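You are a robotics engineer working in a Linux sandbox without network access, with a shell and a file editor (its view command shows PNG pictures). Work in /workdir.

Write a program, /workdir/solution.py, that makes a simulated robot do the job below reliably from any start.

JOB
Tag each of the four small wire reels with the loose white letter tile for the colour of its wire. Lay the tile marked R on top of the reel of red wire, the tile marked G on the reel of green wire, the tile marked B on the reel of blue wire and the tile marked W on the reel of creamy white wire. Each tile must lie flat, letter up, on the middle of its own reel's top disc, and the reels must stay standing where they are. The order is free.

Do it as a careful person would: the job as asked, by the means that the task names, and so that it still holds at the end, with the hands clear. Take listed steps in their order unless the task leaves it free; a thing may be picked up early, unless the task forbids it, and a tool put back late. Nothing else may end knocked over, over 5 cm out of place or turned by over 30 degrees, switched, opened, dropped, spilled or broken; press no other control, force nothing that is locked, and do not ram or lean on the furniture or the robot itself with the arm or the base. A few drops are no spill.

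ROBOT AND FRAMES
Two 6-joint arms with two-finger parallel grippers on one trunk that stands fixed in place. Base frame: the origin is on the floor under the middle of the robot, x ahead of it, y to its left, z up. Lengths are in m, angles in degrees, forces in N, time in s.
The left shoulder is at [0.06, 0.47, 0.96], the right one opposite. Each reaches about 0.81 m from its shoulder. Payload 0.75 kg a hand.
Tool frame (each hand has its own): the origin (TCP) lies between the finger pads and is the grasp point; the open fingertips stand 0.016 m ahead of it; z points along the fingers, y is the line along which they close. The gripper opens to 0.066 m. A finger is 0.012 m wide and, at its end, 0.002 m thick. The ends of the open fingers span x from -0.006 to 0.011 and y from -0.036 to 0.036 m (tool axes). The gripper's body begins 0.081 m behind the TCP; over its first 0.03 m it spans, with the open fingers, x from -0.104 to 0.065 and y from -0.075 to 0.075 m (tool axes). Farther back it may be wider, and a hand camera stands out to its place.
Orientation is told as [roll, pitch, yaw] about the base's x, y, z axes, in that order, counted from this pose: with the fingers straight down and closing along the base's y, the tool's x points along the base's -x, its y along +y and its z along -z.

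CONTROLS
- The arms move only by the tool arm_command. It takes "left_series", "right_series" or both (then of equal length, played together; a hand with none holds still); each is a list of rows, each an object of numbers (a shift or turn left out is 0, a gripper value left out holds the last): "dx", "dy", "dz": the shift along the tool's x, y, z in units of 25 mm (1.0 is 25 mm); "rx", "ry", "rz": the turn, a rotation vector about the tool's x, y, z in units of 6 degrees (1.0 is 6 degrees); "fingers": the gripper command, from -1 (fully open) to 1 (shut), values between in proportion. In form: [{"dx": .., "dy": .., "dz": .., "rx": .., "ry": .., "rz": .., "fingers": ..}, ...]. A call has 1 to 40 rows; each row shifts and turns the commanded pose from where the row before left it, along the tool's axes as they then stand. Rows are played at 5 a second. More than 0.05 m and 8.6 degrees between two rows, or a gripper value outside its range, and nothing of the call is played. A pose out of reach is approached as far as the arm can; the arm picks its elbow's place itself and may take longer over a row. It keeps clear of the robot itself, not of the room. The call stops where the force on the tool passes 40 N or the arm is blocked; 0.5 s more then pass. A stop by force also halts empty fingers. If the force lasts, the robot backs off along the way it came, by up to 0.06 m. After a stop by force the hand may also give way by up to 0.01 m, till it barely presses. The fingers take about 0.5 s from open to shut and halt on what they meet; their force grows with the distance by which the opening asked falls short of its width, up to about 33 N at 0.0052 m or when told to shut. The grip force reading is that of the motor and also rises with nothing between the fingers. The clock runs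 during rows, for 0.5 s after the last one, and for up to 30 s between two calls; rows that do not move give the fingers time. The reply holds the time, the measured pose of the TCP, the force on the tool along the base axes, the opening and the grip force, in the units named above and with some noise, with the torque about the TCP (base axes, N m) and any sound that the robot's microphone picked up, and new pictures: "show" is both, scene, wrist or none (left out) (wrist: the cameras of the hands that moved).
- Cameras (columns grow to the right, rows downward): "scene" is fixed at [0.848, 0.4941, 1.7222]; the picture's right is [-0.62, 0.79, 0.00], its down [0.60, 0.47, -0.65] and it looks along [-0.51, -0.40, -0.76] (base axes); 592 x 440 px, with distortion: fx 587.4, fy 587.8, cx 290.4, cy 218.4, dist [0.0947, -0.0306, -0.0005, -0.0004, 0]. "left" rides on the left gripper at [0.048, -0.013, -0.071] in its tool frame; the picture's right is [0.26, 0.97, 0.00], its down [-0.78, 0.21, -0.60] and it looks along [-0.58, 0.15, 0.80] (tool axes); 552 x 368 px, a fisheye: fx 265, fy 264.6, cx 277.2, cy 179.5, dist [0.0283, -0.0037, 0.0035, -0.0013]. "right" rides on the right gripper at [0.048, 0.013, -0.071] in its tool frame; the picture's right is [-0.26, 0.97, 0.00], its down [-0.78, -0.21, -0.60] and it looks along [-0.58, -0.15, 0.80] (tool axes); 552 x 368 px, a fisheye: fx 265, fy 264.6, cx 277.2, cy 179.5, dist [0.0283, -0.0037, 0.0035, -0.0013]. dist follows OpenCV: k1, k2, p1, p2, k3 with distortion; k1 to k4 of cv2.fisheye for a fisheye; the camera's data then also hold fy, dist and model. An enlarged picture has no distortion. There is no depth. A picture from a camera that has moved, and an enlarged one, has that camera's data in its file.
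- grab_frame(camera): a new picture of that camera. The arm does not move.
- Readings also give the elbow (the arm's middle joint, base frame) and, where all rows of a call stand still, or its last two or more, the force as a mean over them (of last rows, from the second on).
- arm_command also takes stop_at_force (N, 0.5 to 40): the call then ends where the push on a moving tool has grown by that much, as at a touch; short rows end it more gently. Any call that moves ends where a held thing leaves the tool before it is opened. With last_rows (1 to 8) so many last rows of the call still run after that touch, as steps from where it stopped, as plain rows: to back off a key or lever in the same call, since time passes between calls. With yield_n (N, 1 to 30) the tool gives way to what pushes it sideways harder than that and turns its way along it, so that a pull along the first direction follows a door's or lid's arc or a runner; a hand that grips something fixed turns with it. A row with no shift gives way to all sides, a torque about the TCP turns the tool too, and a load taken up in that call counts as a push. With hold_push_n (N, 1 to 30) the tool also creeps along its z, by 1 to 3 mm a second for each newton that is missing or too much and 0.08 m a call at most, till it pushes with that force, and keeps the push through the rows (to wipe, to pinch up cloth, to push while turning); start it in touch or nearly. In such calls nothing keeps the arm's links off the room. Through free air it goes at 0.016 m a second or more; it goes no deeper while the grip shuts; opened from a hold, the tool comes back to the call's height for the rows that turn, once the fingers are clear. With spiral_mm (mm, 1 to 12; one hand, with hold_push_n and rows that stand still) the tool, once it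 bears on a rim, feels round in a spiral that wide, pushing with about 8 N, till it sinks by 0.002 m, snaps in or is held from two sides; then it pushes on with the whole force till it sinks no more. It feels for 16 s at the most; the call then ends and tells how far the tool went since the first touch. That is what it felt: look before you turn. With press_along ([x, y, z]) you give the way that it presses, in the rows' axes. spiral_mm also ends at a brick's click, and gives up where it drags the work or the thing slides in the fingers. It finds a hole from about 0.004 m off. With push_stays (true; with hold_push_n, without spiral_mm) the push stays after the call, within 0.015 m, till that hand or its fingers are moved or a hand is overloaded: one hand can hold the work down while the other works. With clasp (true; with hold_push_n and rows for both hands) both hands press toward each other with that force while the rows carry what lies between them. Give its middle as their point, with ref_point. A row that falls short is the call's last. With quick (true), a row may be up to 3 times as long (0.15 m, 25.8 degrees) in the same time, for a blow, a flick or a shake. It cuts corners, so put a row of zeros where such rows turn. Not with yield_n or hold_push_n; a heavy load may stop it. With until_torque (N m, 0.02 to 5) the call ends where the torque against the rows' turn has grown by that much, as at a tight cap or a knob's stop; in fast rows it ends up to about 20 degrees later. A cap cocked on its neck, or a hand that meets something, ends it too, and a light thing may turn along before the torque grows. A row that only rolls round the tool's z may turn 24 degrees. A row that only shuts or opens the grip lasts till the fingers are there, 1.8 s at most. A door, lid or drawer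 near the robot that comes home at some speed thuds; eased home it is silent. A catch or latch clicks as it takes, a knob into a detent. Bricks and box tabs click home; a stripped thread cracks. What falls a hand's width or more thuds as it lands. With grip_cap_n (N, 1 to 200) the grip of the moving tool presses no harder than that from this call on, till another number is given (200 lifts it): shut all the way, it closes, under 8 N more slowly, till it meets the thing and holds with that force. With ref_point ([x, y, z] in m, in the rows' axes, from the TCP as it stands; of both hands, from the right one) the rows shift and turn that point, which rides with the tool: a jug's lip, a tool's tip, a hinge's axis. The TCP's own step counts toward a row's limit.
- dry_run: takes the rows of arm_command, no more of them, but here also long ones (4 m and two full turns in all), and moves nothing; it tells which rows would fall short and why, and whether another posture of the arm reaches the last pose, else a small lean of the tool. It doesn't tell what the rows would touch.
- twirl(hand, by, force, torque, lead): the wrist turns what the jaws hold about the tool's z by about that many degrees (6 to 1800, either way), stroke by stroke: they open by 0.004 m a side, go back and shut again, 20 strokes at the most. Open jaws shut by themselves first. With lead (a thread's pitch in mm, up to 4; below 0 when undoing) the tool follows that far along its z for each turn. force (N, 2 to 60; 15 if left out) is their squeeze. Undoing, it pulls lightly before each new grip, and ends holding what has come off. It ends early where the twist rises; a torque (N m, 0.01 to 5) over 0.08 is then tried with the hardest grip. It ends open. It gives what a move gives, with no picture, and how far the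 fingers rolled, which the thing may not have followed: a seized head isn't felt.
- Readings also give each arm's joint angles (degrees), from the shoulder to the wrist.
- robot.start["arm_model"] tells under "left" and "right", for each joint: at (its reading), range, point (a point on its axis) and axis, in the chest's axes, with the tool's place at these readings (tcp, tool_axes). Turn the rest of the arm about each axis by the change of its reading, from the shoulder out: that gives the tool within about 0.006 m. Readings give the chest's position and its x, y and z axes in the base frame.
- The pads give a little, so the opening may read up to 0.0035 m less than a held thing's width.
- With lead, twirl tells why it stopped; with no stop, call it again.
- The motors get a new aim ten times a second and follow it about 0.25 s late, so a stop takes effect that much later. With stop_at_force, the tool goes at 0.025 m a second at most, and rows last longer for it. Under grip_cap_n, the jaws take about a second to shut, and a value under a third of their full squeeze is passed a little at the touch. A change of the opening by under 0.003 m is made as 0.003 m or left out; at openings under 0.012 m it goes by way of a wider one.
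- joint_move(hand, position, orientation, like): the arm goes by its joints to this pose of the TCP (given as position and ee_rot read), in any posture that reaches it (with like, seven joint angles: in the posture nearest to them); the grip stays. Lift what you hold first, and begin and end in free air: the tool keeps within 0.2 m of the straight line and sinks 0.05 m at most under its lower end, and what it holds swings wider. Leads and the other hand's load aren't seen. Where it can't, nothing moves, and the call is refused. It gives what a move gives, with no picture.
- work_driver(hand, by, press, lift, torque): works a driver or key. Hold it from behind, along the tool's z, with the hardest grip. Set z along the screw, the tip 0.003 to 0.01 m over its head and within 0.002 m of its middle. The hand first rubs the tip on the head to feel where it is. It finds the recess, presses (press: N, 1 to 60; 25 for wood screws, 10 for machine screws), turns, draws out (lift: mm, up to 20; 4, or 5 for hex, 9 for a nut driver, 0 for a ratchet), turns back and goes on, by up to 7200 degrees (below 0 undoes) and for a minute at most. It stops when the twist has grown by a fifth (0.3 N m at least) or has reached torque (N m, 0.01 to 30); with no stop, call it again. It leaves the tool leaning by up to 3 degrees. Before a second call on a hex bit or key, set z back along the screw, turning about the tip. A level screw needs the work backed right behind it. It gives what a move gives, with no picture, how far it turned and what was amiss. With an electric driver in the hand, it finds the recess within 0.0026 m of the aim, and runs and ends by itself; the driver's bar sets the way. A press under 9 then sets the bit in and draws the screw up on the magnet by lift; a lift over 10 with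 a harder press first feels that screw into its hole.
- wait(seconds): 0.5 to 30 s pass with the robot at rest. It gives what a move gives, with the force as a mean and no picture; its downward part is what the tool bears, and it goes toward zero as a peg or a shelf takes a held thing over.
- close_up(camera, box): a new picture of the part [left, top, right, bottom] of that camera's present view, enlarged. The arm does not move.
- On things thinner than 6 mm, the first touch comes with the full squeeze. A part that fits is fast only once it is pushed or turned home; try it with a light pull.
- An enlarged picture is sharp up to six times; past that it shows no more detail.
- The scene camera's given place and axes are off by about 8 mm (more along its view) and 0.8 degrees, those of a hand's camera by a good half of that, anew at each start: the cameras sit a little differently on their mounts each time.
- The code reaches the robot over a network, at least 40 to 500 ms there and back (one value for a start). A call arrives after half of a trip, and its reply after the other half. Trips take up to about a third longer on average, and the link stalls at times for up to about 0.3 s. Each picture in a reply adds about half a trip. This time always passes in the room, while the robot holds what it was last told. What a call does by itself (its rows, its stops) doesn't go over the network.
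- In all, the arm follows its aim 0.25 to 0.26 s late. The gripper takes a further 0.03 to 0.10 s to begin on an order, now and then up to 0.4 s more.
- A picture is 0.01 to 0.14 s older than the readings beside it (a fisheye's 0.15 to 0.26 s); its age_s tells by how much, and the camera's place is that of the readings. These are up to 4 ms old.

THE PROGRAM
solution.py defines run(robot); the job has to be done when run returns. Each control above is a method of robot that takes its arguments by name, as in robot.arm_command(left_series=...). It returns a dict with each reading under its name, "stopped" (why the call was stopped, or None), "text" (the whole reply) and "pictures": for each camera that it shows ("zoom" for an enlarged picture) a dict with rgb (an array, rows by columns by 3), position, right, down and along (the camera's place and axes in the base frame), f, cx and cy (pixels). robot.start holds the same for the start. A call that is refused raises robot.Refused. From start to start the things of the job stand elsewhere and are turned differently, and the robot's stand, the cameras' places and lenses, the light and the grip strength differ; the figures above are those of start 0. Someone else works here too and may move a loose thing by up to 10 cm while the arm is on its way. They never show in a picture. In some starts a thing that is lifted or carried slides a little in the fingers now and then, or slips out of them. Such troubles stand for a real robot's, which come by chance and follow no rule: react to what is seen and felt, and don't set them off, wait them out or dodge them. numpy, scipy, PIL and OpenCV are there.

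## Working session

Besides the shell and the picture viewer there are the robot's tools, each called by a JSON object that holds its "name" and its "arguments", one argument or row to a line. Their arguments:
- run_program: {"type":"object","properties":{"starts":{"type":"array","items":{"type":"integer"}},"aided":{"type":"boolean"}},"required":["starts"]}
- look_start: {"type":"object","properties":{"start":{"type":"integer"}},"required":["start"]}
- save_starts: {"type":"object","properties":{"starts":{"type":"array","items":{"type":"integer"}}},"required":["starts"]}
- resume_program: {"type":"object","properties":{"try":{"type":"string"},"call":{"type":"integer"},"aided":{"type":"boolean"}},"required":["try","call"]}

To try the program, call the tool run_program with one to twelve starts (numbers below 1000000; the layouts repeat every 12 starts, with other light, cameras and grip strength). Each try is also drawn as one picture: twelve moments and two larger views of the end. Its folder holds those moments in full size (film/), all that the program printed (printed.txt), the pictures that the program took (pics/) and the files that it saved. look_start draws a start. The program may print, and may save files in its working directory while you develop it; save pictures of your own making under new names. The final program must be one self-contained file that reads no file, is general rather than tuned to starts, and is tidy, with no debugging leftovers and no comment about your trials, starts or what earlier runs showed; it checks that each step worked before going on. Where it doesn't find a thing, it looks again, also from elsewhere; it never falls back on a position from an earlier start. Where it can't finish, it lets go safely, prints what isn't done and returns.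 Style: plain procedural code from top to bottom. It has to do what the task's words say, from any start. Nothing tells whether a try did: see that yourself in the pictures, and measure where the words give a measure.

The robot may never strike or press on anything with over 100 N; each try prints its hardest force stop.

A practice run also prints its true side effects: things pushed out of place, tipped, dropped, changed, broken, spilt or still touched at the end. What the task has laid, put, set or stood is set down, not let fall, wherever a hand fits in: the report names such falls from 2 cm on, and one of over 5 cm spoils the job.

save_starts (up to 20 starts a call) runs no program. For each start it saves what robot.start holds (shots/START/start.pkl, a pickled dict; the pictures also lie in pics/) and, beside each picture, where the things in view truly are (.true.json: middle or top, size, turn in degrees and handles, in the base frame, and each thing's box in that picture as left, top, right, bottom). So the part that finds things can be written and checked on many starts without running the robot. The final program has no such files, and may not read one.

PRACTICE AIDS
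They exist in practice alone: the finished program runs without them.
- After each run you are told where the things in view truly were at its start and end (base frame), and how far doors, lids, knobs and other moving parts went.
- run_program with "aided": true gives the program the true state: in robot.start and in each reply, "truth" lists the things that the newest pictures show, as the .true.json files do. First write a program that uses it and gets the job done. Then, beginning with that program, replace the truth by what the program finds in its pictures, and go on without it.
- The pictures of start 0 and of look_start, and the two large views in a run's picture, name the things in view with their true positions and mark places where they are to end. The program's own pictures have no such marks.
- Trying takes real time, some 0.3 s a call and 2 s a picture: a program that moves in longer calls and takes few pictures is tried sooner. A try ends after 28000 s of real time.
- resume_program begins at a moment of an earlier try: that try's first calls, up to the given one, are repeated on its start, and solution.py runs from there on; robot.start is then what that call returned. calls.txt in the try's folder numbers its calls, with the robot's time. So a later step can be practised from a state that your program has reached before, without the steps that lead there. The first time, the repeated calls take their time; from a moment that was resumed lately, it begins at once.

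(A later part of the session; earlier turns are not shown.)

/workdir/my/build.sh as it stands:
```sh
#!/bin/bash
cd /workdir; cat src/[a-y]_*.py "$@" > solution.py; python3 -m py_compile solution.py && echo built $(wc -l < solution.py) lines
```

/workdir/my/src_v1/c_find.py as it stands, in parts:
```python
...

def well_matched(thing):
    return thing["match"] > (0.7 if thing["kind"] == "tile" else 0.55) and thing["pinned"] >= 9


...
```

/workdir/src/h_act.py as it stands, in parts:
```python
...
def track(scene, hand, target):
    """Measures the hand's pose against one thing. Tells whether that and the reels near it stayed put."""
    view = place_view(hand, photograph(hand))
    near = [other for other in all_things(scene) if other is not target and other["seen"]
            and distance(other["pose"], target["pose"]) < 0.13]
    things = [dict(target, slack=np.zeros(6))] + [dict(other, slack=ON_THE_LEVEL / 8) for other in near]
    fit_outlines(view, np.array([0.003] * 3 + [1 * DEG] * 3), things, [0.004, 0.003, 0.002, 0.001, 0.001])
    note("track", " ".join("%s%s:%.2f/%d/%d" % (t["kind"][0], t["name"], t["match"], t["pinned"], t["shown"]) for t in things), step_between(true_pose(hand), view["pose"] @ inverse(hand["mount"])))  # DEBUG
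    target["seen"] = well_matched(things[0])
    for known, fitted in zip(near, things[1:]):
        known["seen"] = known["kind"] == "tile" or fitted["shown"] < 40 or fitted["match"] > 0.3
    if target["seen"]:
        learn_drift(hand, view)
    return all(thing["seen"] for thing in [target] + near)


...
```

{"name": "run_program", "arguments": {
  "starts": [1,3,6,8]
}}

```text
start 1: the program ran to its end; ended at 350 s after 193 calls; force stops 0; side effects: none; picture: runs/012_start1/film.png
truly, at the start (base frame, m): letter tile middle [0.33, -0.07, 0.721], turned -90.0 degrees; wire reel middle [0.332, -0.16, 0.741], turned 50.0 degrees; letter tile middle [0.325, 0.06, 0.721], turned -90.0 degrees; wire reel middle [0.368, -0.01, 0.741], turned -83.0 degrees; letter tile middle [0.307, 0.148, 0.721], turned -168.0 degrees; wire reel middle [0.378, 0.175, 0.741], turned -178.0 degrees; letter tile middle [0.32, 0.238, 0.721], turned 40.0 degrees; wire reel middle [0.378, 0.361, 0.741], turned -162.0 degrees; piano great d key middle [0.499, 0.277, 0.819], turned to -0.0 degrees (shut 0.0, open 3.0); piano great c key middle [0.497, 0.303, 0.819], turned to -0.0 degrees (shut 0.0, open 3.0); piano great e key middle [0.497, 0.251, 0.819], turned to -0.0 degrees (shut 0.0, open 3.0); piano contra b key middle [0.496, 0.322, 0.819], turned to -0.0 degrees (shut 0.0, open 3.0); piano great f key middle [0.496, 0.232, 0.819], turned to -0.0 degrees (shut 0.0, open 3.0); piano contra a key middle [0.497, 0.347, 0.819], turned to -0.0 degrees (shut 0.0, open 3.0); piano great g key middle [0.497, 0.207, 0.819], turned to -0.0 degrees (shut 0.0, open 3.0); piano great c sharp key middle [0.533, 0.291, 0.827], turned to -0.0 degrees (shut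 0.0, open 3.0)
truly, at the end (base frame, m): letter tile middle [0.334, -0.162, 0.764], turned -90.0 degrees; wire reel middle [0.332, -0.16, 0.741], turned 50.0 degrees; letter tile middle [0.37, -0.008, 0.764], turned -91.0 degrees; wire reel middle [0.368, -0.008, 0.741], turned -84.0 degrees; letter tile middle [0.38, 0.176, 0.764], turned -92.0 degrees; wire reel middle [0.378, 0.175, 0.741], turned -178.0 degrees; letter tile middle [0.377, 0.363, 0.764], turned 86.0 degrees; wire reel middle [0.377, 0.363, 0.741], turned -162.0 degrees; letter tile middle [0.382, -0.353, 0.897], turned -90.0 degrees; letter tile middle [0.382, -0.387, 0.897], turned -90.0 degrees; letter tile middle [0.382, -0.32, 0.897], turned -90.0 degrees; letter tile middle [0.382, -0.286, 0.897], turned -90.0 degrees; letter tile middle [0.382, -0.253, 0.897], turned -90.0 degrees; light box power switch middle [0.399, -0.493, 0.943], turned to 7.0 degrees (shut -7.0, open 7.0); letter tile middle [0.382, -0.353, 0.828], turned -90.0 degrees; letter tile middle [0.382, -0.32, 0.828], turned -90.0 degrees
truly, parts that move: piano great d key turns from 0 (shut) to 3 (open) degrees: -0 at the start, -0 to -0 on the way, -0 at the end; piano great c key turns from 0 (shut) to 3 (open) degrees: -0 at the start, -0 to -0 on the way, -0 at the end; piano great e key turns from 0 (shut) to 3 (open) degrees: -0 at the start, -0 to -0 on the way, -0 at the end; piano contra b key turns from 0 (shut) to 3 (open) degrees: -0 at the start, -0 to -0 on the way, -0 at the end; piano great f key turns from 0 (shut) to 3 (open) degrees: -0 at the start, -0 to -0 on the way, -0 at the end; piano contra a key turns from 0 (shut) to 3 (open) degrees: -0 at the start, -0 to -0 on the way, -0 at the end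; piano great g key turns from 0 (shut) to 3 (open) degrees: -0 at the start, -0 to -0 on the way, -0 at the end; piano great c sharp key turns from 0 (shut) to 3 (open) degrees: -0 at the start, -0 to -0 on the way, -0 at the end
All four reels are tagged.

start 3: the program ran to its end; ended at 538 s after 264 calls; force stops 0; side effects: none; picture: runs/012_start3/film.png
truly, at the start (base frame, m): letter tile middle [0.426, -0.135, 0.721], turned -99.0 degrees; wire reel middle [0.4, -0.216, 0.741], turned -152.0 degrees; letter tile middle [0.36, -0.009, 0.721], turned 2.0 degrees; wire reel middle [0.433, -0.054, 0.741], turned 105.0 degrees; letter tile middle [0.375, 0.065, 0.721], turned -90.0 degrees; wire reel middle [0.383, 0.128, 0.741], turned 90.0 degrees; letter tile middle [0.397, 0.2, 0.721], turned -49.0 degrees; wire reel middle [0.385, 0.306, 0.741], turned -27.0 degrees; letter tile middle [0.431, -0.303, 0.897], turned -90.0 degrees; letter tile middle [0.431, -0.337, 0.897], turned -90.0 degrees; piano great f key middle [0.546, 0.182, 0.819], turned to -0.0 degrees (shut 0.0, open 3.0); piano great e key middle [0.547, 0.201, 0.819], turned to -0.0 degrees (shut 0.0, open 3.0); letter tile middle [0.431, -0.303, 0.828], turned -90.0 degrees; piano great g key middle [0.547, 0.157, 0.819], turned to -0.0 degrees (shut 0.0, open 3.0); piano great d key middle [0.549, 0.227, 0.819], turned to -0.0 degrees (shut 0.0, open 3.0); piano great a key middle [0.547, 0.132, 0.819], turned to -0.0 degrees (shut 0.0, open 3.0)
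truly, at the end (base frame, m): letter tile middle [0.401, -0.216, 0.764], turned -86.0 degrees; wire reel middle [0.4, -0.216, 0.741], turned -152.0 degrees; letter tile middle [0.433, -0.055, 0.764], turned 92.0 degrees; wire reel middle [0.433, -0.054, 0.741], turned 105.0 degrees; letter tile middle [0.383, 0.129, 0.764], turned -91.0 degrees; wire reel middle [0.383, 0.128, 0.741], turned 90.0 degrees; letter tile middle [0.384, 0.306, 0.764], turned -66.0 degrees; wire reel middle [0.385, 0.307, 0.741], turned -27.0 degrees; letter tile middle [0.431, -0.37, 0.897], turned -90.0 degrees; letter tile middle [0.431, -0.337, 0.897], turned -90.0 degrees; letter tile middle [0.431, -0.404, 0.897], turned -90.0 degrees; letter tile middle [0.431, -0.303, 0.897], turned -90.0 degrees; letter tile middle [0.431, -0.437, 0.897], turned -90.0 degrees; letter tile middle [0.431, -0.37, 0.828], turned -90.0 degrees; letter tile middle [0.431, -0.337, 0.828], turned -90.0 degrees; letter tile middle [0.431, -0.404, 0.828], turned -90.0 degrees
truly, parts that move: piano great f key turns from 0 (shut) to 3 (open) degrees: -0 at the start, -0 to -0 on the way, -0 at the end; piano great e key turns from 0 (shut) to 3 (open) degrees: -0 at the start, -0 to -0 on the way, -0 at the end; piano great g key turns from 0 (shut) to 3 (open) degrees: -0 at the start, -0 to -0 on the way, -0 at the end; piano great d key turns from 0 (shut) to 3 (open) degrees: -0 at the start, -0 to -0 on the way, -0 at the end; piano great a key turns from 0 (shut) to 3 (open) degrees: -0 at the start, -0 to -0 on the way, -0 at the end; piano middle g key turns from 0 (shut) to 3 (open) degrees: -0 at the start, -0 to -0 on the way, -0 at the end; piano middle f key turns from 0 (shut) to 3 (open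) degrees: -0 at the start, -0 to -0 on the way, -0 at the end; piano middle a key turns from 0 (shut) to 3 (open) degrees: -0 at the start, -0 to -0 on the way, -0 at the end
All four reels are tagged.

start 6: the program ran to its end; ended at 323 s after 195 calls; force stops 0; side effects: none; picture: runs/012_start6/film.png
truly, at the start (base frame, m): letter tile middle [0.33, -0.07, 0.721], turned -90.0 degrees; wire reel middle [0.346, -0.162, 0.741], turned -39.0 degrees; letter tile middle [0.325, 0.061, 0.721], turned -89.0 degrees; wire reel middle [0.346, 0.01, 0.741], turned 74.0 degrees; letter tile middle [0.325, 0.115, 0.721], turned -90.0 degrees; wire reel middle [0.374, 0.172, 0.741], turned 93.0 degrees; letter tile middle [0.345, 0.262, 0.721], turned 100.0 degrees; wire reel middle [0.363, 0.367, 0.741], turned 85.0 degrees; piano small b key middle [0.496, -0.008, 0.819], turned to -0.0 degrees (shut 0.0, open 3.0); piano middle c key middle [0.497, -0.027, 0.819], turned to -0.0 degrees (shut 0.0, open 3.0); piano contra b key middle [0.496, 0.321, 0.819], turned to -0.0 degrees (shut 0.0, open 3.0); piano small a key middle [0.497, 0.017, 0.819], turned to -0.0 degrees (shut 0.0, open 3.0); piano great c key middle [0.497, 0.303, 0.819], turned to -0.0 degrees (shut 0.0, open 3.0); piano contra a key middle [0.497, 0.347, 0.819], turned to -0.0 degrees (shut 0.0, open 3.0); piano middle d key middle [0.499, -0.053, 0.819], turned to -0.0 degrees (shut 0.0, open 3.0); piano contra g key middle [0.497, 0.372, 0.819], turned to -0.0 degrees (shut 0.0, open 3.0)
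truly, at the end (base frame, m): letter tile middle [0.349, -0.161, 0.764], turned -90.0 degrees; wire reel middle [0.346, -0.162, 0.741], turned -39.0 degrees; letter tile middle [0.346, 0.01, 0.764], turned -90.0 degrees; wire reel middle [0.346, 0.009, 0.741], turned 74.0 degrees; letter tile middle [0.374, 0.173, 0.764], turned -90.0 degrees; wire reel middle [0.374, 0.172, 0.741], turned 93.0 degrees; letter tile middle [0.364, 0.366, 0.764], turned 99.0 degrees; wire reel middle [0.363, 0.367, 0.741], turned 85.0 degrees; letter tile middle [0.381, -0.354, 0.897], turned -90.0 degrees; letter tile middle [0.381, -0.387, 0.897], turned -90.0 degrees; letter tile middle [0.381, -0.32, 0.897], turned -90.0 degrees; letter tile middle [0.381, -0.287, 0.897], turned -90.0 degrees; letter tile middle [0.381, -0.354, 0.828], turned -90.0 degrees; letter tile middle [0.381, -0.32, 0.828], turned -90.0 degrees; light box middle [0.395, -0.383, 0.829], turned -90.0 degrees; letter tile middle [0.381, -0.287, 0.828], turned -90.0 degrees
truly, parts that move: piano small b key turns from 0 (shut) to 3 (open) degrees: -0 at the start, -0 to -0 on the way, -0 at the end; piano middle c key turns from 0 (shut) to 3 (open) degrees: -0 at the start, -0 to -0 on the way, -0 at the end; piano contra b key turns from 0 (shut) to 3 (open) degrees: -0 at the start, -0 to -0 on the way, -0 at the end; piano small a key turns from 0 (shut) to 3 (open) degrees: -0 at the start, -0 to -0 on the way, -0 at the end; piano great c key turns from 0 (shut) to 3 (open) degrees: -0 at the start, -0 to -0 on the way, -0 at the end; piano contra a key turns from 0 (shut) to 3 (open) degrees: -0 at the start, -0 to -0 on the way, -0 at the end; piano middle d key turns from 0 (shut) to 3 (open)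 degrees: -0 at the start, -0 to -0 on the way, -0 at the end; piano contra g key turns from 0 (shut) to 3 (open) degrees: -0 at the start, -0 to -0 on the way, -0 at the end
All four reels are tagged.

start 8: the program ran to its end; ended at 445 s after 215 calls; force stops 0; side effects: none; picture: runs/012_start8/film.png
truly, at the start (base frame, m): letter tile middle [0.401, -0.14, 0.721], turned 167.0 degrees; wire reel middle [0.38, -0.224, 0.741], turned -89.0 degrees; letter tile middle [0.375, 0.01, 0.721], turned -89.0 degrees; wire reel middle [0.389, -0.04, 0.741], turned -10.0 degrees; letter tile middle [0.375, 0.065, 0.721], turned -90.0 degrees; wire reel middle [0.41, 0.12, 0.741], turned -90.0 degrees; letter tile middle [0.372, 0.187, 0.721], turned 116.0 degrees; wire reel middle [0.38, 0.305, 0.741], turned 128.0 degrees; letter tile middle [0.431, -0.303, 0.897], turned -90.0 degrees; piano contra b key middle [0.546, 0.271, 0.819], turned to -0.0 degrees (shut 0.0, open 3.0); piano great c key middle [0.547, 0.253, 0.819], turned to -0.0 degrees (shut 0.0, open 3.0); piano contra a key middle [0.547, 0.297, 0.819], turned to -0.0 degrees (shut 0.0, open 3.0); piano great d key middle [0.549, 0.227, 0.819], turned to -0.0 degrees (shut 0.0, open 3.0); piano contra g key middle [0.547, 0.322, 0.819], turned to -0.0 degrees (shut 0.0, open 3.0); piano great e key middle [0.547, 0.201, 0.819], turned to -0.0 degrees (shut 0.0, open 3.0); piano contra a sharp key middle [0.583, 0.282, 0.827], turned to -0.0 degrees (shut 0.0, open 3.0)
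truly, at the end (base frame, m): letter tile middle [0.381, -0.224, 0.764], turned 107.0 degrees; wire reel middle [0.379, -0.224, 0.741], turned -88.0 degrees; letter tile middle [0.392, -0.043, 0.764], turned -89.0 degrees; wire reel middle [0.39, -0.042, 0.741], turned -10.0 degrees; letter tile middle [0.412, 0.118, 0.764], turned -90.0 degrees; wire reel middle [0.41, 0.118, 0.741], turned -90.0 degrees; letter tile middle [0.381, 0.306, 0.764], turned 101.0 degrees; wire reel middle [0.38, 0.305, 0.741], turned 128.0 degrees; letter tile middle [0.431, -0.37, 0.897], turned -90.0 degrees; letter tile middle [0.431, -0.337, 0.897], turned -90.0 degrees; letter tile middle [0.431, -0.404, 0.897], turned -90.0 degrees; letter tile middle [0.431, -0.303, 0.897], turned -90.0 degrees; letter tile middle [0.431, -0.437, 0.897], turned -90.0 degrees; letter tile middle [0.431, -0.37, 0.828], turned -90.0 degrees; letter tile middle [0.431, -0.337, 0.828], turned -90.0 degrees; letter tile middle [0.431, -0.404, 0.828], turned -90.0 degrees
truly, parts that move: piano contra b key turns from 0 (shut) to 3 (open) degrees: -0 at the start, -0 to -0 on the way, -0 at the end; piano great c key turns from 0 (shut) to 3 (open) degrees: -0 at the start, -0 to -0 on the way, -0 at the end; piano contra a key turns from 0 (shut) to 3 (open) degrees: -0 at the start, -0 to -0 on the way, -0 at the end; piano great d key turns from 0 (shut) to 3 (open) degrees: -0 at the start, -0 to -0 on the way, -0 at the end; piano contra g key turns from 0 (shut) to 3 (open) degrees: -0 at the start, -0 to -0 on the way, -0 at the end; piano great e key turns from 0 (shut) to 3 (open) degrees: -0 at the start, -0 to -0 on the way, -0 at the end; piano contra a sharp key turns from 0 (shut)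 to 3 (open) degrees: -0 at the start, -0 to -0 on the way, -0 at the end; piano middle e key turns from 0 (shut) to 3 (open) degrees: -0 at the start, -0 to -0 on the way, -0 at the end
All four reels are tagged.
```

```bash
cd /workdir; cat > my/summ.sh <<'E'
#!/bin/bash
# anomalies of runs
for d in "$@"; do echo "== $d"; python3 - "$d" <<'P'
import sys,re,ast
for l in open(sys.argv[1]+'/log.txt'):
    w=l.split(); k=w[1]; show=False
    if k in('STOPPED','SOUND','EXC') or (k=='placed' and w[2]=='False'): show=True
    elif k=='plan': print('  ',l.strip()[:110]); continue
    elif k=='shut' and abs(float(w[2])-.0317)>.001: show=True
    elif k=='held':
        v=ast.literal_eval(l[l.index('['):l.index(']')+1]); show=float(w[2])<.9 or max(map(abs,v[:3]))>3 or max(map(abs,v[3:]))>3
    elif k=='track':
        v=ast.literal_eval(l[l.index('['):l.index(']')+1]); T=[re.split('[:/]',x) for x in w[2:] if ':' in x]
        show=float(T[0][1])<.75 or int(T[0][2])<12 or max(map(abs,v[:3]))>3 or any(t[0][0]=='r' and int(t[3])>=40 and float(t[1])<.55 for t in T[1:])
    elif k in('down','set') and '[' in l:
        v=ast.literal_eval(l[l.index('['):l.index(']')+1]); show=max(map(abs,v[:2]))>3.2
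    if show: print('  !',l.strip()[:230])
P
done
E
chmod +x my/summ.sh; my/summ.sh runs/012_*
```

```text
== runs/012_start1
   #22 plan G left 0.3554 (0.357 0.1017 6 0.044 None)
   #55 plan W left 1.002 (0.994 -50.53 6 0.044 None)
  ! #80 track rW:0.97/28/65 [1.2, -3.1, 0.5, -0.1, -0.0, -0.3]
   #91 plan R right 2.15 (2.084 -0.2254 6 0.04 None)
   #124 plan B left 10.39 (10.34 -0 8 0 [19.1, -46.2, 0.0, 0.0, 0.0, 0.0])
   #150 plan B left 3.103 (3.117 -77.48 6 0.044 None)
  ! #155 down 0.022 [2.1, -4.3, 25.3, -0.7, -0.2, 0.1] [3.4, -2.6, 6.1]
  ! #172 track rB:0.97/26/60 [-2.3, -3.4, 1.5, 0.4, -0.2, -0.3]
== runs/012_start3
   #22 plan R right 3.298 (3.505 -9.857 12 0.04 None)
  ! #36 STOPPED stopped in row 2 (right hand): the held thing left the tool; the commanded pose is now the measured one | clock: 93.7 left_position: [0.2575, 0.3999, 0.982] left_ee_rot: [-1.2, -1.4, 0.0] left_force: [0.4, -1.1, -0.5] 
  ! #36 placed False 0.0125
   #45 plan R right 3.49 (3.496 -11.54 12 0.04 None)
   #78 plan B left 5.868 (5.976 -0 8 0 [9.2, -22.2, 0.0, 0.0, 0.0, 0.0])
  ! #88 down 0.004 [1.6, -3.5, 5.3, -0.2, -0.4, 0.2] [-2.8, 3.7, 5.2]
  ! #90 track tB:1.00/9/28 tG:1.00/4/27 rB:1.00/1/15 [0.0, -0.3, 0.1, -0.0, -0.0, 0.0]
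  ! #92 track tB:1.00/8/27 tG:1.00/4/26 rB:1.00/1/15 [-0.4, 0.7, -0.2, 0.0, 0.0, 0.1]
   #102 plan B left 6.246 (6.199 -30 8 0 [9.2, -22.2, 0.0, 0.0, 0.0, 0.0])
  ! #106 down 0.04 [4.5, -3.7, 41.5, 0.2, -0.4, -0.2] [1.5, 0.7, 4.1]
  ! #112 track tB:1.00/11/30 tG:0.00/0/0 rB:0.97/13/39 [0.0, 0.3, 0.4, -0.2, -0.1, 0.1]
  ! #114 track tB:1.00/10/28 tG:0.00/0/0 rB:1.00/13/35 [-1.1, 1.7, -0.6, 0.2, 0.2, -0.1]
   #126 plan B left 0.4448 (0.4447 -0.8679 12 0.044 None)
  ! #148 track rB:0.92/10/38 tW:0.98/23/61 [0.8, 0.7, 0.4, -0.5, -0.6, 0.2]
   #158 plan W left 6.288 (6.286 -0 16 0 [-25.5, 25.5, 0.0, 0.0, 0.0, 0.0])
   #183 plan W left 0.656 (0.6744 38.77 6 0.044 None)
   #216 plan G right 8.203 (8.212 -88.94 -0 0.044 None)
  ! #233 held 0.7632 -30 -0.02 [0.3, 0.3, 1.4, 0.8, 0.9, -1.0] 1.403
  ! #238 track rG:0.96/18/54 [-3.1, -3.1, 1.0, 0.6, 0.3, -0.4]
== runs/012_start6
   #22 plan B left 0.309 (0.3423 -0.302 6 0.044 None)
  ! #33 track tB:1.00/35/96 tG:1.00/18/48 rG:1.00/1/15 rB:0.54/4/50 [0.2, 0.1, -0.0, 0.0, -0.0, 0.0]
   #54 plan W left 0.4733 (0.4722 9.426 12 0.044 None)
   #91 plan R right 0.7614 (0.7236 -0.2224 12 0.044 None)
  ! #108 held 1 0 0 [-0.8, 0.1, -1.3, 0.1, 12.8, -0.0] 12.99
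   #125 plan G left 6.867 (6.751 30 -0 0 [0.0, 36.0, 0.0, 0.0, 0.0, 0.0])
  ! #129 track tG:1.00/18/48 tB:0.00/0/0 rG:0.97/32/78 rB:0.00/0/0 [-1.6, -4.7, 0.8, -0.0, -0.4, 0.1]
  ! #129 down 0.04 [-1.1, -5.6, 41.6, 0.2, -0.4, 0.2] [0.8, -3.5, 5.2]
   #150 plan G left 2.9 (2.947 0.007013 12 0.04 None)
== runs/012_start8
   #22 plan B left 2.361 (2.361 0.1542 18 0.044 None)
   #55 plan W left 3.722 (4.11 25.6 18 0.044 None)
   #91 plan G left 7.738 (7.721 -60 8 0 [0.0, 36.0, 0.0, 0.0, 0.0, 0.0])
   #117 plan G right 4.376 (4.356 0.7538 18 0.04 None)
   #149 plan R right 9.588 (9.494 -0 16 0 [-33.3, 13.8, 0.0, 0.0, 0.0, 0.0])
   #174 plan R right 4.275 (4.446 78.38 18 0.044 None)
  ! #191 held 0.7746 -30 -0.02 [0.4, 1.0, 1.0, -0.5, 0.3, -1.3] 0.1128
  ! #196 track rR:1.00/36/80 [-3.1, 4.5, 1.2, 0.7, -0.5, 0.5]
```

```bash
cd /workdir; python3 - <<'E'
def sub(f,a,b):
    s=open(f).read(); assert s.count(a)==1,(f,a); open(f,'w').write(s.replace(a,b))
sub('src/c_find.py','''def well_matched(thing):
    return thing["match"] > (0.7 if thing["kind"] == "tile" else 0.55) and thing["pinned"] >= 9''','''def well_matched(thing, pinned=9):
    return thing["match"] > (0.7 if thing["kind"] == "tile" else 0.55) and thing["pinned"] >= pinned''')
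sub('src/h_act.py','target["seen"] = well_matched(things[0])','target["seen"] = well_matched(things[0], 4)')
E
my/build.sh my/dbg.py
```

```text
built 1462 lines
```

{"name": "run_program", "arguments": {
  "starts": [96,97,98,99,100,101,102,103,104,105,106,107]
}}

```text
start 96: the program ran to its end; ended at 372 s after 186 calls; force stops 0; side effects: none; picture: runs/013_start96/film.png
truly, at the start (base frame, m): letter tile middle [0.38, -0.12, 0.721], turned -90.0 degrees; wire reel middle [0.38, -0.204, 0.741], turned 177.0 degrees; letter tile middle [0.375, 0.01, 0.721], turned -90.0 degrees; wire reel middle [0.392, -0.047, 0.741], turned -167.0 degrees; letter tile middle [0.375, 0.065, 0.721], turned -90.0 degrees; wire reel middle [0.41, 0.12, 0.741], turned -90.0 degrees; letter tile middle [0.389, 0.184, 0.721], turned 134.0 degrees; wire reel middle [0.375, 0.281, 0.741], turned -98.0 degrees; piano great e key middle [0.547, 0.201, 0.819], turned to -0.0 degrees (shut 0.0, open 3.0); piano great f key middle [0.546, 0.182, 0.819], turned to -0.0 degrees (shut 0.0, open 3.0); piano middle d key middle [0.549, -0.103, 0.819], turned to -0.0 degrees (shut 0.0, open 3.0); piano middle c key middle [0.547, -0.077, 0.819], turned to -0.0 degrees (shut 0.0, open 3.0); piano middle e key middle [0.547, -0.128, 0.819], turned to -0.0 degrees (shut 0.0, open 3.0); piano great d key middle [0.549, 0.227, 0.819], turned to -0.0 degrees (shut 0.0, open 3.0); piano small b key middle [0.546, -0.058, 0.819], turned to -0.0 degrees (shut 0.0, open 3.0); piano middle f key middle [0.546, -0.147, 0.819], turned to -0.0 degrees (shut 0.0, open 3.0)
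truly, at the end (base frame, m): letter tile middle [0.381, -0.206, 0.764], turned -91.0 degrees; wire reel middle [0.38, -0.204, 0.741], turned 177.0 degrees; letter tile middle [0.394, -0.047, 0.764], turned -91.0 degrees; wire reel middle [0.392, -0.047, 0.741], turned -167.0 degrees; letter tile middle [0.412, 0.121, 0.764], turned -90.0 degrees; wire reel middle [0.41, 0.12, 0.741], turned -90.0 degrees; letter tile middle [0.376, 0.282, 0.764], turned 117.0 degrees; wire reel middle [0.375, 0.281, 0.741], turned -98.0 degrees; letter tile middle [0.431, -0.37, 0.897], turned -90.0 degrees; letter tile middle [0.431, -0.337, 0.897], turned -90.0 degrees; letter tile middle [0.431, -0.404, 0.897], turned -90.0 degrees; letter tile middle [0.431, -0.303, 0.897], turned -90.0 degrees; letter tile middle [0.431, -0.437, 0.897], turned -90.0 degrees; letter tile middle [0.431, -0.37, 0.828], turned -90.0 degrees; letter tile middle [0.431, -0.337, 0.828], turned -90.0 degrees; letter tile middle [0.431, -0.404, 0.828], turned -90.0 degrees
truly, parts that move: piano great e key turns from 0 (shut) to 3 (open) degrees: -0 at the start, -0 to -0 on the way, -0 at the end; piano great f key turns from 0 (shut) to 3 (open) degrees: -0 at the start, -0 to -0 on the way, -0 at the end; piano middle d key turns from 0 (shut) to 3 (open) degrees: -0 at the start, -0 to -0 on the way, -0 at the end; piano middle c key turns from 0 (shut) to 3 (open) degrees: -0 at the start, -0 to -0 on the way, -0 at the end; piano middle e key turns from 0 (shut) to 3 (open) degrees: -0 at the start, -0 to -0 on the way, -0 at the end; piano great d key turns from 0 (shut) to 3 (open) degrees: -0 at the start, -0 to -0 on the way, -0 at the end; piano small b key turns from 0 (shut) to 3 (open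) degrees: -0 at the start, -0 to -0 on the way, -0 at the end; piano middle f key turns from 0 (shut) to 3 (open) degrees: -0 at the start, -0 to -0 on the way, -0 at the end
All four reels are tagged.

start 97: the program ran to its end; ended at 368 s after 201 calls; force stops 0; side effects: none; picture: runs/013_start97/film.png
truly, at the start (base frame, m): letter tile middle [0.33, -0.07, 0.721], turned -90.0 degrees; wire reel middle [0.332, -0.16, 0.741], turned 50.0 degrees; letter tile middle [0.325, 0.06, 0.721], turned -90.0 degrees; wire reel middle [0.368, -0.01, 0.741], turned -83.0 degrees; letter tile middle [0.307, 0.148, 0.721], turned -168.0 degrees; wire reel middle [0.378, 0.175, 0.741], turned -178.0 degrees; letter tile middle [0.32, 0.238, 0.721], turned 40.0 degrees; wire reel middle [0.378, 0.361, 0.741], turned -162.0 degrees; piano contra b key middle [0.496, 0.322, 0.819], turned to -0.0 degrees (shut 0.0, open 3.0); piano contra a key middle [0.497, 0.347, 0.819], turned to -0.0 degrees (shut 0.0, open 3.0); piano great c key middle [0.497, 0.303, 0.819], turned to -0.0 degrees (shut 0.0, open 3.0); piano contra g key middle [0.497, 0.372, 0.819], turned to -0.0 degrees (shut 0.0, open 3.0); piano great d key middle [0.499, 0.277, 0.819], turned to -0.0 degrees (shut 0.0, open 3.0); piano contra f key middle [0.496, 0.397, 0.819], turned to -0.0 degrees (shut 0.0, open 3.0); piano contra e key middle [0.497, 0.416, 0.819], turned to -0.0 degrees (shut 0.0, open 3.0); piano great e key middle [0.497, 0.251, 0.819], turned to -0.0 degrees (shut 0.0, open 3.0)
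truly, at the end (base frame, m): letter tile middle [0.333, -0.161, 0.764], turned -89.0 degrees; wire reel middle [0.332, -0.16, 0.741], turned 50.0 degrees; letter tile middle [0.369, -0.009, 0.764], turned -105.0 degrees; wire reel middle [0.368, -0.01, 0.741], turned -83.0 degrees; letter tile middle [0.379, 0.175, 0.764], turned -94.0 degrees; wire reel middle [0.378, 0.175, 0.741], turned -178.0 degrees; letter tile middle [0.379, 0.362, 0.764], turned 86.0 degrees; wire reel middle [0.378, 0.361, 0.741], turned -162.0 degrees; letter tile middle [0.382, -0.353, 0.897], turned -90.0 degrees; letter tile middle [0.382, -0.387, 0.897], turned -90.0 degrees; letter tile middle [0.382, -0.32, 0.897], turned -90.0 degrees; letter tile middle [0.382, -0.286, 0.897], turned -90.0 degrees; letter tile middle [0.382, -0.253, 0.897], turned -90.0 degrees; letter tile middle [0.382, -0.353, 0.828], turned -90.0 degrees; letter tile middle [0.382, -0.32, 0.828], turned -90.0 degrees; light box middle [0.395, -0.383, 0.829], turned -90.0 degrees
truly, parts that move: piano contra b key turns from 0 (shut) to 3 (open) degrees: -0 at the start, -0 to -0 on the way, -0 at the end; piano contra a key turns from 0 (shut) to 3 (open) degrees: -0 at the start, -0 to -0 on the way, -0 at the end; piano great c key turns from 0 (shut) to 3 (open) degrees: -0 at the start, -0 to -0 on the way, -0 at the end; piano contra g key turns from 0 (shut) to 3 (open) degrees: -0 at the start, -0 to -0 on the way, -0 at the end; piano great d key turns from 0 (shut) to 3 (open) degrees: -0 at the start, -0 to -0 on the way, -0 at the end; piano contra f key turns from 0 (shut) to 3 (open) degrees: -0 at the start, -0 to -0 on the way, -0 at the end; piano contra e key turns from 0 (shut) to 3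 (open) degrees: -0 at the start, -0 to -0 on the way, -0 at the end; piano great e key turns from 0 (shut) to 3 (open) degrees: -0 at the start, -0 to -0 on the way, -0 at the end
All four reels are tagged.

start 98: the program ran to its end; ended at 354 s after 192 calls; force stops 0; side effects: none; picture: runs/013_start98/film.png
truly, at the start (base frame, m): letter tile middle [0.43, -0.12, 0.721], turned -90.0 degrees; wire reel middle [0.483, -0.205, 0.741], turned 175.0 degrees; letter tile middle [0.425, 0.01, 0.721], turned -90.0 degrees; wire reel middle [0.447, -0.05, 0.741], turned -67.0 degrees; letter tile middle [0.425, 0.065, 0.721], turned -90.0 degrees; wire reel middle [0.46, 0.12, 0.741], turned -90.0 degrees; letter tile middle [0.446, 0.194, 0.721], turned 38.0 degrees; wire reel middle [0.429, 0.293, 0.741], turned -69.0 degrees; letter tile middle [0.481, -0.303, 0.897], turned -90.0 degrees; letter tile middle [0.481, -0.303, 0.828], turned -90.0 degrees; letter tile middle [0.481, -0.337, 0.897], turned -90.0 degrees; letter tile middle [0.481, -0.337, 0.828], turned -90.0 degrees; letter tile middle [0.481, -0.37, 0.897], turned -90.0 degrees; piano middle f key middle [0.596, -0.147, 0.819], turned to -0.0 degrees (shut 0.0, open 3.0); piano middle g key middle [0.597, -0.172, 0.819], turned to -0.0 degrees (shut 0.0, open 3.0); piano middle e key middle [0.597, -0.128, 0.819], turned to -0.0 degrees (shut 0.0, open 3.0)
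truly, at the end (base frame, m): letter tile middle [0.482, -0.208, 0.764], turned -105.0 degrees; wire reel middle [0.481, -0.209, 0.741], turned 176.0 degrees; letter tile middle [0.448, -0.05, 0.764], turned -91.0 degrees; wire reel middle [0.447, -0.05, 0.741], turned -67.0 degrees; letter tile middle [0.464, 0.12, 0.764], turned -89.0 degrees; wire reel middle [0.46, 0.12, 0.741], turned -90.0 degrees; letter tile middle [0.428, 0.291, 0.764], turned 54.0 degrees; wire reel middle [0.427, 0.291, 0.741], turned -67.0 degrees; letter tile middle [0.481, -0.37, 0.897], turned -90.0 degrees; letter tile middle [0.481, -0.337, 0.897], turned -90.0 degrees; letter tile middle [0.481, -0.404, 0.897], turned -90.0 degrees; letter tile middle [0.481, -0.303, 0.897], turned -90.0 degrees; letter tile middle [0.481, -0.437, 0.897], turned -90.0 degrees; letter tile middle [0.481, -0.37, 0.828], turned -90.0 degrees; letter tile middle [0.481, -0.337, 0.828], turned -90.0 degrees; letter tile middle [0.481, -0.404, 0.828], turned -90.0 degrees
truly, parts that move: piano middle f key turns from 0 (shut) to 3 (open) degrees: -0 at the start, -0 to -0 on the way, -0 at the end; piano middle g key turns from 0 (shut) to 3 (open) degrees: -0 at the start, -0 to -0 on the way, -0 at the end; piano middle e key turns from 0 (shut) to 3 (open) degrees: -0 at the start, -0 to -0 on the way, -0 at the end; piano contra b key turns from 0 (shut) to 3 (open) degrees: -0 at the start, -0 to -0 on the way, -0 at the end; piano contra a key turns from 0 (shut) to 3 (open) degrees: -0 at the start, -0 to -0 on the way, -0 at the end; piano small a key turns from 0 (shut) to 3 (open) degrees: -0 at the start, -0 to -0 on the way, -0 at the end; piano small b key turns from 0 (shut) to 3 (open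) degrees: -0 at the start, -0 to -0 on the way, -0 at the end; piano small g key turns from 0 (shut) to 3 (open) degrees: -0 at the start, -0 to -0 on the way, -0 at the end
All four reels are tagged.

start 99: the program ran to its end; ended at 538 s after 263 calls; force stops 0; side effects: none; picture: runs/013_start99/film.png
truly, at the start (base frame, m): letter tile middle [0.426, -0.135, 0.721], turned -99.0 degrees; wire reel middle [0.4, -0.216, 0.741], turned -152.0 degrees; letter tile middle [0.36, -0.009, 0.721], turned 2.0 degrees; wire reel middle [0.433, -0.054, 0.741], turned 105.0 degrees; letter tile middle [0.375, 0.065, 0.721], turned -90.0 degrees; wire reel middle [0.383, 0.128, 0.741], turned 90.0 degrees; letter tile middle [0.397, 0.2, 0.721], turned -49.0 degrees; wire reel middle [0.385, 0.306, 0.741], turned -27.0 degrees; letter tile middle [0.431, -0.303, 0.897], turned -90.0 degrees; piano middle e key middle [0.547, -0.128, 0.819], turned to -0.0 degrees (shut 0.0, open 3.0); piano middle f key middle [0.546, -0.147, 0.819], turned to -0.0 degrees (shut 0.0, open 3.0); piano great g key middle [0.547, 0.157, 0.819], turned to -0.0 degrees (shut 0.0, open 3.0); piano great f key middle [0.546, 0.182, 0.819], turned to -0.0 degrees (shut 0.0, open 3.0); piano middle d key middle [0.549, -0.103, 0.819], turned to -0.0 degrees (shut 0.0, open 3.0); piano great a key middle [0.547, 0.132, 0.819], turned to -0.0 degrees (shut 0.0, open 3.0); piano middle c key middle [0.547, -0.077, 0.819], turned to -0.0 degrees (shut 0.0, open 3.0)
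truly, at the end (base frame, m): letter tile middle [0.401, -0.217, 0.764], turned -85.0 degrees; wire reel middle [0.4, -0.216, 0.741], turned -152.0 degrees; letter tile middle [0.433, -0.055, 0.764], turned 92.0 degrees; wire reel middle [0.433, -0.054, 0.741], turned 105.0 degrees; letter tile middle [0.384, 0.13, 0.764], turned -90.0 degrees; wire reel middle [0.383, 0.128, 0.741], turned 90.0 degrees; letter tile middle [0.385, 0.307, 0.764], turned -65.0 degrees; wire reel middle [0.384, 0.308, 0.741], turned -26.0 degrees; letter tile middle [0.431, -0.37, 0.897], turned -90.0 degrees; letter tile middle [0.431, -0.337, 0.897], turned -90.0 degrees; letter tile middle [0.431, -0.404, 0.897], turned -90.0 degrees; letter tile middle [0.431, -0.303, 0.897], turned -90.0 degrees; letter tile middle [0.431, -0.437, 0.897], turned -90.0 degrees; letter tile middle [0.431, -0.37, 0.828], turned -90.0 degrees; letter tile middle [0.431, -0.337, 0.828], turned -90.0 degrees; letter tile middle [0.431, -0.404, 0.828], turned -90.0 degrees
truly, parts that move: piano middle e key turns from 0 (shut) to 3 (open) degrees: -0 at the start, -0 to -0 on the way, -0 at the end; piano middle f key turns from 0 (shut) to 3 (open) degrees: -0 at the start, -0 to -0 on the way, -0 at the end; piano great g key turns from 0 (shut) to 3 (open) degrees: -0 at the start, -0 to -0 on the way, -0 at the end; piano great f key turns from 0 (shut) to 3 (open) degrees: -0 at the start, -0 to -0 on the way, -0 at the end; piano middle d key turns from 0 (shut) to 3 (open) degrees: -0 at the start, -0 to -0 on the way, -0 at the end; piano great a key turns from 0 (shut) to 3 (open) degrees: -0 at the start, -0 to -0 on the way, -0 at the end; piano middle c key turns from 0 (shut) to 3 (open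) degrees: -0 at the start, -0 to -0 on the way, -0 at the end; piano middle g key turns from 0 (shut) to 3 (open) degrees: -0 at the start, -0 to -0 on the way, -0 at the end
All four reels are tagged.

start 100: the program ran to its end; ended at 546 s after 283 calls; force stops 0; side effects: none; picture: runs/013_start100/film.png
truly, at the start (base frame, m): letter tile middle [0.33, -0.12, 0.721], turned -90.0 degrees; wire reel middle [0.371, -0.188, 0.741], turned -165.0 degrees; letter tile middle [0.325, 0.01, 0.721], turned -90.0 degrees; wire reel middle [0.347, -0.047, 0.741], turned 74.0 degrees; letter tile middle [0.325, 0.065, 0.721], turned -90.0 degrees; wire reel middle [0.319, 0.123, 0.741], turned 88.0 degrees; letter tile middle [0.338, 0.221, 0.721], turned -114.0 degrees; wire reel middle [0.335, 0.303, 0.741], turned 93.0 degrees; piano great e key middle [0.497, 0.201, 0.819], turned to -0.0 degrees (shut 0.0, open 3.0); piano great f key middle [0.496, 0.182, 0.819], turned to -0.0 degrees (shut 0.0, open 3.0); piano great d key middle [0.499, 0.227, 0.819], turned to -0.0 degrees (shut 0.0, open 3.0); piano great g key middle [0.497, 0.157, 0.819], turned to -0.0 degrees (shut 0.0, open 3.0); piano great c key middle [0.497, 0.253, 0.819], turned to -0.0 degrees (shut 0.0, open 3.0); piano great a key middle [0.497, 0.132, 0.819], turned to -0.0 degrees (shut 0.0, open 3.0); piano contra b key middle [0.496, 0.272, 0.819], turned to -0.0 degrees (shut 0.0, open 3.0); piano great d sharp key middle [0.533, 0.213, 0.827], turned to -0.0 degrees (shut 0.0, open 3.0)
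truly, at the end (base frame, m): letter tile middle [0.371, -0.189, 0.764], turned -91.0 degrees; wire reel middle [0.371, -0.188, 0.741], turned -165.0 degrees; letter tile middle [0.349, -0.047, 0.764], turned -90.0 degrees; wire reel middle [0.347, -0.047, 0.741], turned 74.0 degrees; letter tile middle [0.32, 0.123, 0.764], turned -91.0 degrees; wire reel middle [0.319, 0.123, 0.741], turned 88.0 degrees; letter tile middle [0.335, 0.304, 0.764], turned -99.0 degrees; wire reel middle [0.335, 0.303, 0.741], turned 93.0 degrees; letter tile middle [0.382, -0.37, 0.897], turned -90.0 degrees; letter tile middle [0.382, -0.336, 0.897], turned -90.0 degrees; letter tile middle [0.382, -0.403, 0.897], turned -90.0 degrees; letter tile middle [0.382, -0.303, 0.897], turned -90.0 degrees; letter tile middle [0.382, -0.437, 0.897], turned -90.0 degrees; letter tile middle [0.382, -0.37, 0.828], turned -90.0 degrees; letter tile middle [0.382, -0.336, 0.828], turned -90.0 degrees; letter tile middle [0.382, -0.403, 0.828], turned -90.0 degrees
truly, parts that move: piano great e key turns from 0 (shut) to 3 (open) degrees: -0 at the start, -0 to -0 on the way, -0 at the end; piano great f key turns from 0 (shut) to 3 (open) degrees: -0 at the start, -0 to -0 on the way, -0 at the end; piano great d key turns from 0 (shut) to 3 (open) degrees: -0 at the start, -0 to -0 on the way, -0 at the end; piano great g key turns from 0 (shut) to 3 (open) degrees: -0 at the start, -0 to -0 on the way, -0 at the end; piano great c key turns from 0 (shut) to 3 (open) degrees: -0 at the start, -0 to -0 on the way, -0 at the end; piano great a key turns from 0 (shut) to 3 (open) degrees: -0 at the start, -0 to -0 on the way, -0 at the end; piano contra b key turns from 0 (shut) to 3 (open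) degrees: -0 at the start, -0 to -0 on the way, -0 at the end; piano great d sharp key turns from 0 (shut) to 3 (open) degrees: -0 at the start, -0 to -0 on the way, -0 at the end
All four reels are tagged.

start 101: the program ran to its end; ended at 341 s after 168 calls; force stops 0; side effects: none; picture: runs/013_start101/film.png
truly, at the start (base frame, m): letter tile middle [0.38, -0.07, 0.721], turned -90.0 degrees; wire reel middle [0.391, -0.161, 0.741], turned 29.0 degrees; letter tile middle [0.375, 0.06, 0.721], turned -90.0 degrees; wire reel middle [0.426, 0.004, 0.741], turned 70.0 degrees; letter tile middle [0.375, 0.115, 0.721], turned -90.0 degrees; wire reel middle [0.432, 0.174, 0.741], turned 11.0 degrees; letter tile middle [0.373, 0.264, 0.721], turned -119.0 degrees; wire reel middle [0.433, 0.354, 0.741], turned 100.0 degrees; piano middle e key middle [0.547, -0.078, 0.819], turned to -0.0 degrees (shut 0.0, open 3.0); piano middle f key middle [0.546, -0.097, 0.819], turned to -0.0 degrees (shut 0.0, open 3.0); piano middle d key middle [0.549, -0.052, 0.819], turned to -0.0 degrees (shut 0.0, open 3.0); piano middle c key middle [0.547, -0.027, 0.819], turned to -0.0 degrees (shut 0.0, open 3.0); piano middle g key middle [0.547, -0.122, 0.819], turned to -0.0 degrees (shut 0.0, open 3.0); piano small b key middle [0.546, -0.008, 0.819], turned to -0.0 degrees (shut 0.0, open 3.0); piano middle a key middle [0.547, -0.148, 0.819], turned to -0.0 degrees (shut 0.0, open 3.0); piano small a key middle [0.547, 0.017, 0.819], turned to -0.0 degrees (shut 0.0, open 3.0)
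truly, at the end (base frame, m): letter tile middle [0.392, -0.162, 0.764], turned -90.0 degrees; wire reel middle [0.391, -0.161, 0.741], turned 29.0 degrees; letter tile middle [0.426, 0.005, 0.764], turned -107.0 degrees; wire reel middle [0.426, 0.004, 0.741], turned 70.0 degrees; letter tile middle [0.433, 0.175, 0.764], turned -91.0 degrees; wire reel middle [0.431, 0.175, 0.741], turned 11.0 degrees; letter tile middle [0.436, 0.354, 0.764], turned -89.0 degrees; wire reel middle [0.433, 0.354, 0.741], turned 100.0 degrees; letter tile middle [0.432, -0.353, 0.897], turned -90.0 degrees; letter tile middle [0.432, -0.387, 0.897], turned -90.0 degrees; letter tile middle [0.432, -0.32, 0.897], turned -90.0 degrees; letter tile middle [0.432, -0.286, 0.897], turned -90.0 degrees; letter tile middle [0.432, -0.253, 0.897], turned -90.0 degrees; letter tile middle [0.432, -0.353, 0.828], turned -90.0 degrees; letter tile middle [0.432, -0.32, 0.828], turned -90.0 degrees; letter tile middle [0.432, -0.286, 0.828], turned -90.0 degrees
truly, parts that move: piano middle e key turns from 0 (shut) to 3 (open) degrees: -0 at the start, -0 to -0 on the way, -0 at the end; piano middle f key turns from 0 (shut) to 3 (open) degrees: -0 at the start, -0 to -0 on the way, -0 at the end; piano middle d key turns from 0 (shut) to 3 (open) degrees: -0 at the start, -0 to -0 on the way, -0 at the end; piano middle c key turns from 0 (shut) to 3 (open) degrees: -0 at the start, -0 to -0 on the way, -0 at the end; piano middle g key turns from 0 (shut) to 3 (open) degrees: -0 at the start, -0 to -0 on the way, -0 at the end; piano small b key turns from 0 (shut) to 3 (open) degrees: -0 at the start, -0 to -0 on the way, -0 at the end; piano middle a key turns from 0 (shut) to 3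 (open) degrees: -0 at the start, -0 to -0 on the way, -0 at the end; piano small a key turns from 0 (shut) to 3 (open) degrees: -0 at the start, -0 to -0 on the way, -0 at the end
All four reels are tagged.

start 102: the program ran to its end; ended at 414 s after 210 calls; force stops 0; side effects: none; picture: runs/013_start102/film.png
truly, at the start (base frame, m): letter tile middle [0.33, -0.07, 0.721], turned -90.0 degrees; wire reel middle [0.346, -0.162, 0.741], turned -39.0 degrees; letter tile middle [0.325, 0.061, 0.721], turned -89.0 degrees; wire reel middle [0.346, 0.01, 0.741], turned 74.0 degrees; letter tile middle [0.325, 0.115, 0.721], turned -90.0 degrees; wire reel middle [0.374, 0.172, 0.741], turned 93.0 degrees; letter tile middle [0.345, 0.262, 0.721], turned 100.0 degrees; wire reel middle [0.363, 0.367, 0.741], turned 86.0 degrees; piano great d key middle [0.499, 0.277, 0.819], turned to -0.0 degrees (shut 0.0, open 3.0); piano great e key middle [0.497, 0.251, 0.819], turned to -0.0 degrees (shut 0.0, open 3.0); piano great c key middle [0.497, 0.303, 0.819], turned to -0.0 degrees (shut 0.0, open 3.0); piano great f key middle [0.496, 0.232, 0.819], turned to -0.0 degrees (shut 0.0, open 3.0); piano contra b key middle [0.496, 0.322, 0.819], turned to -0.0 degrees (shut 0.0, open 3.0); piano great g key middle [0.497, 0.207, 0.819], turned to -0.0 degrees (shut 0.0, open 3.0); piano contra a key middle [0.497, 0.347, 0.819], turned to -0.0 degrees (shut 0.0, open 3.0); piano great d sharp key middle [0.533, 0.263, 0.827], turned to -0.0 degrees (shut 0.0, open 3.0)
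truly, at the end (base frame, m): letter tile middle [0.347, -0.162, 0.764], turned -91.0 degrees; wire reel middle [0.347, -0.159, 0.741], turned -40.0 degrees; letter tile middle [0.347, 0.009, 0.764], turned -88.0 degrees; wire reel middle [0.346, 0.008, 0.741], turned 73.0 degrees; letter tile middle [0.374, 0.172, 0.764], turned -89.0 degrees; wire reel middle [0.374, 0.172, 0.741], turned 93.0 degrees; letter tile middle [0.362, 0.368, 0.764], turned 100.0 degrees; wire reel middle [0.363, 0.368, 0.741], turned 86.0 degrees; letter tile middle [0.382, -0.353, 0.897], turned -90.0 degrees; letter tile middle [0.382, -0.387, 0.897], turned -90.0 degrees; letter tile middle [0.382, -0.32, 0.897], turned -90.0 degrees; letter tile middle [0.382, -0.286, 0.897], turned -90.0 degrees; letter tile middle [0.382, -0.253, 0.897], turned -90.0 degrees; letter tile middle [0.382, -0.353, 0.828], turned -90.0 degrees; letter tile middle [0.382, -0.32, 0.828], turned -90.0 degrees; light box middle [0.395, -0.383, 0.829], turned -90.0 degrees
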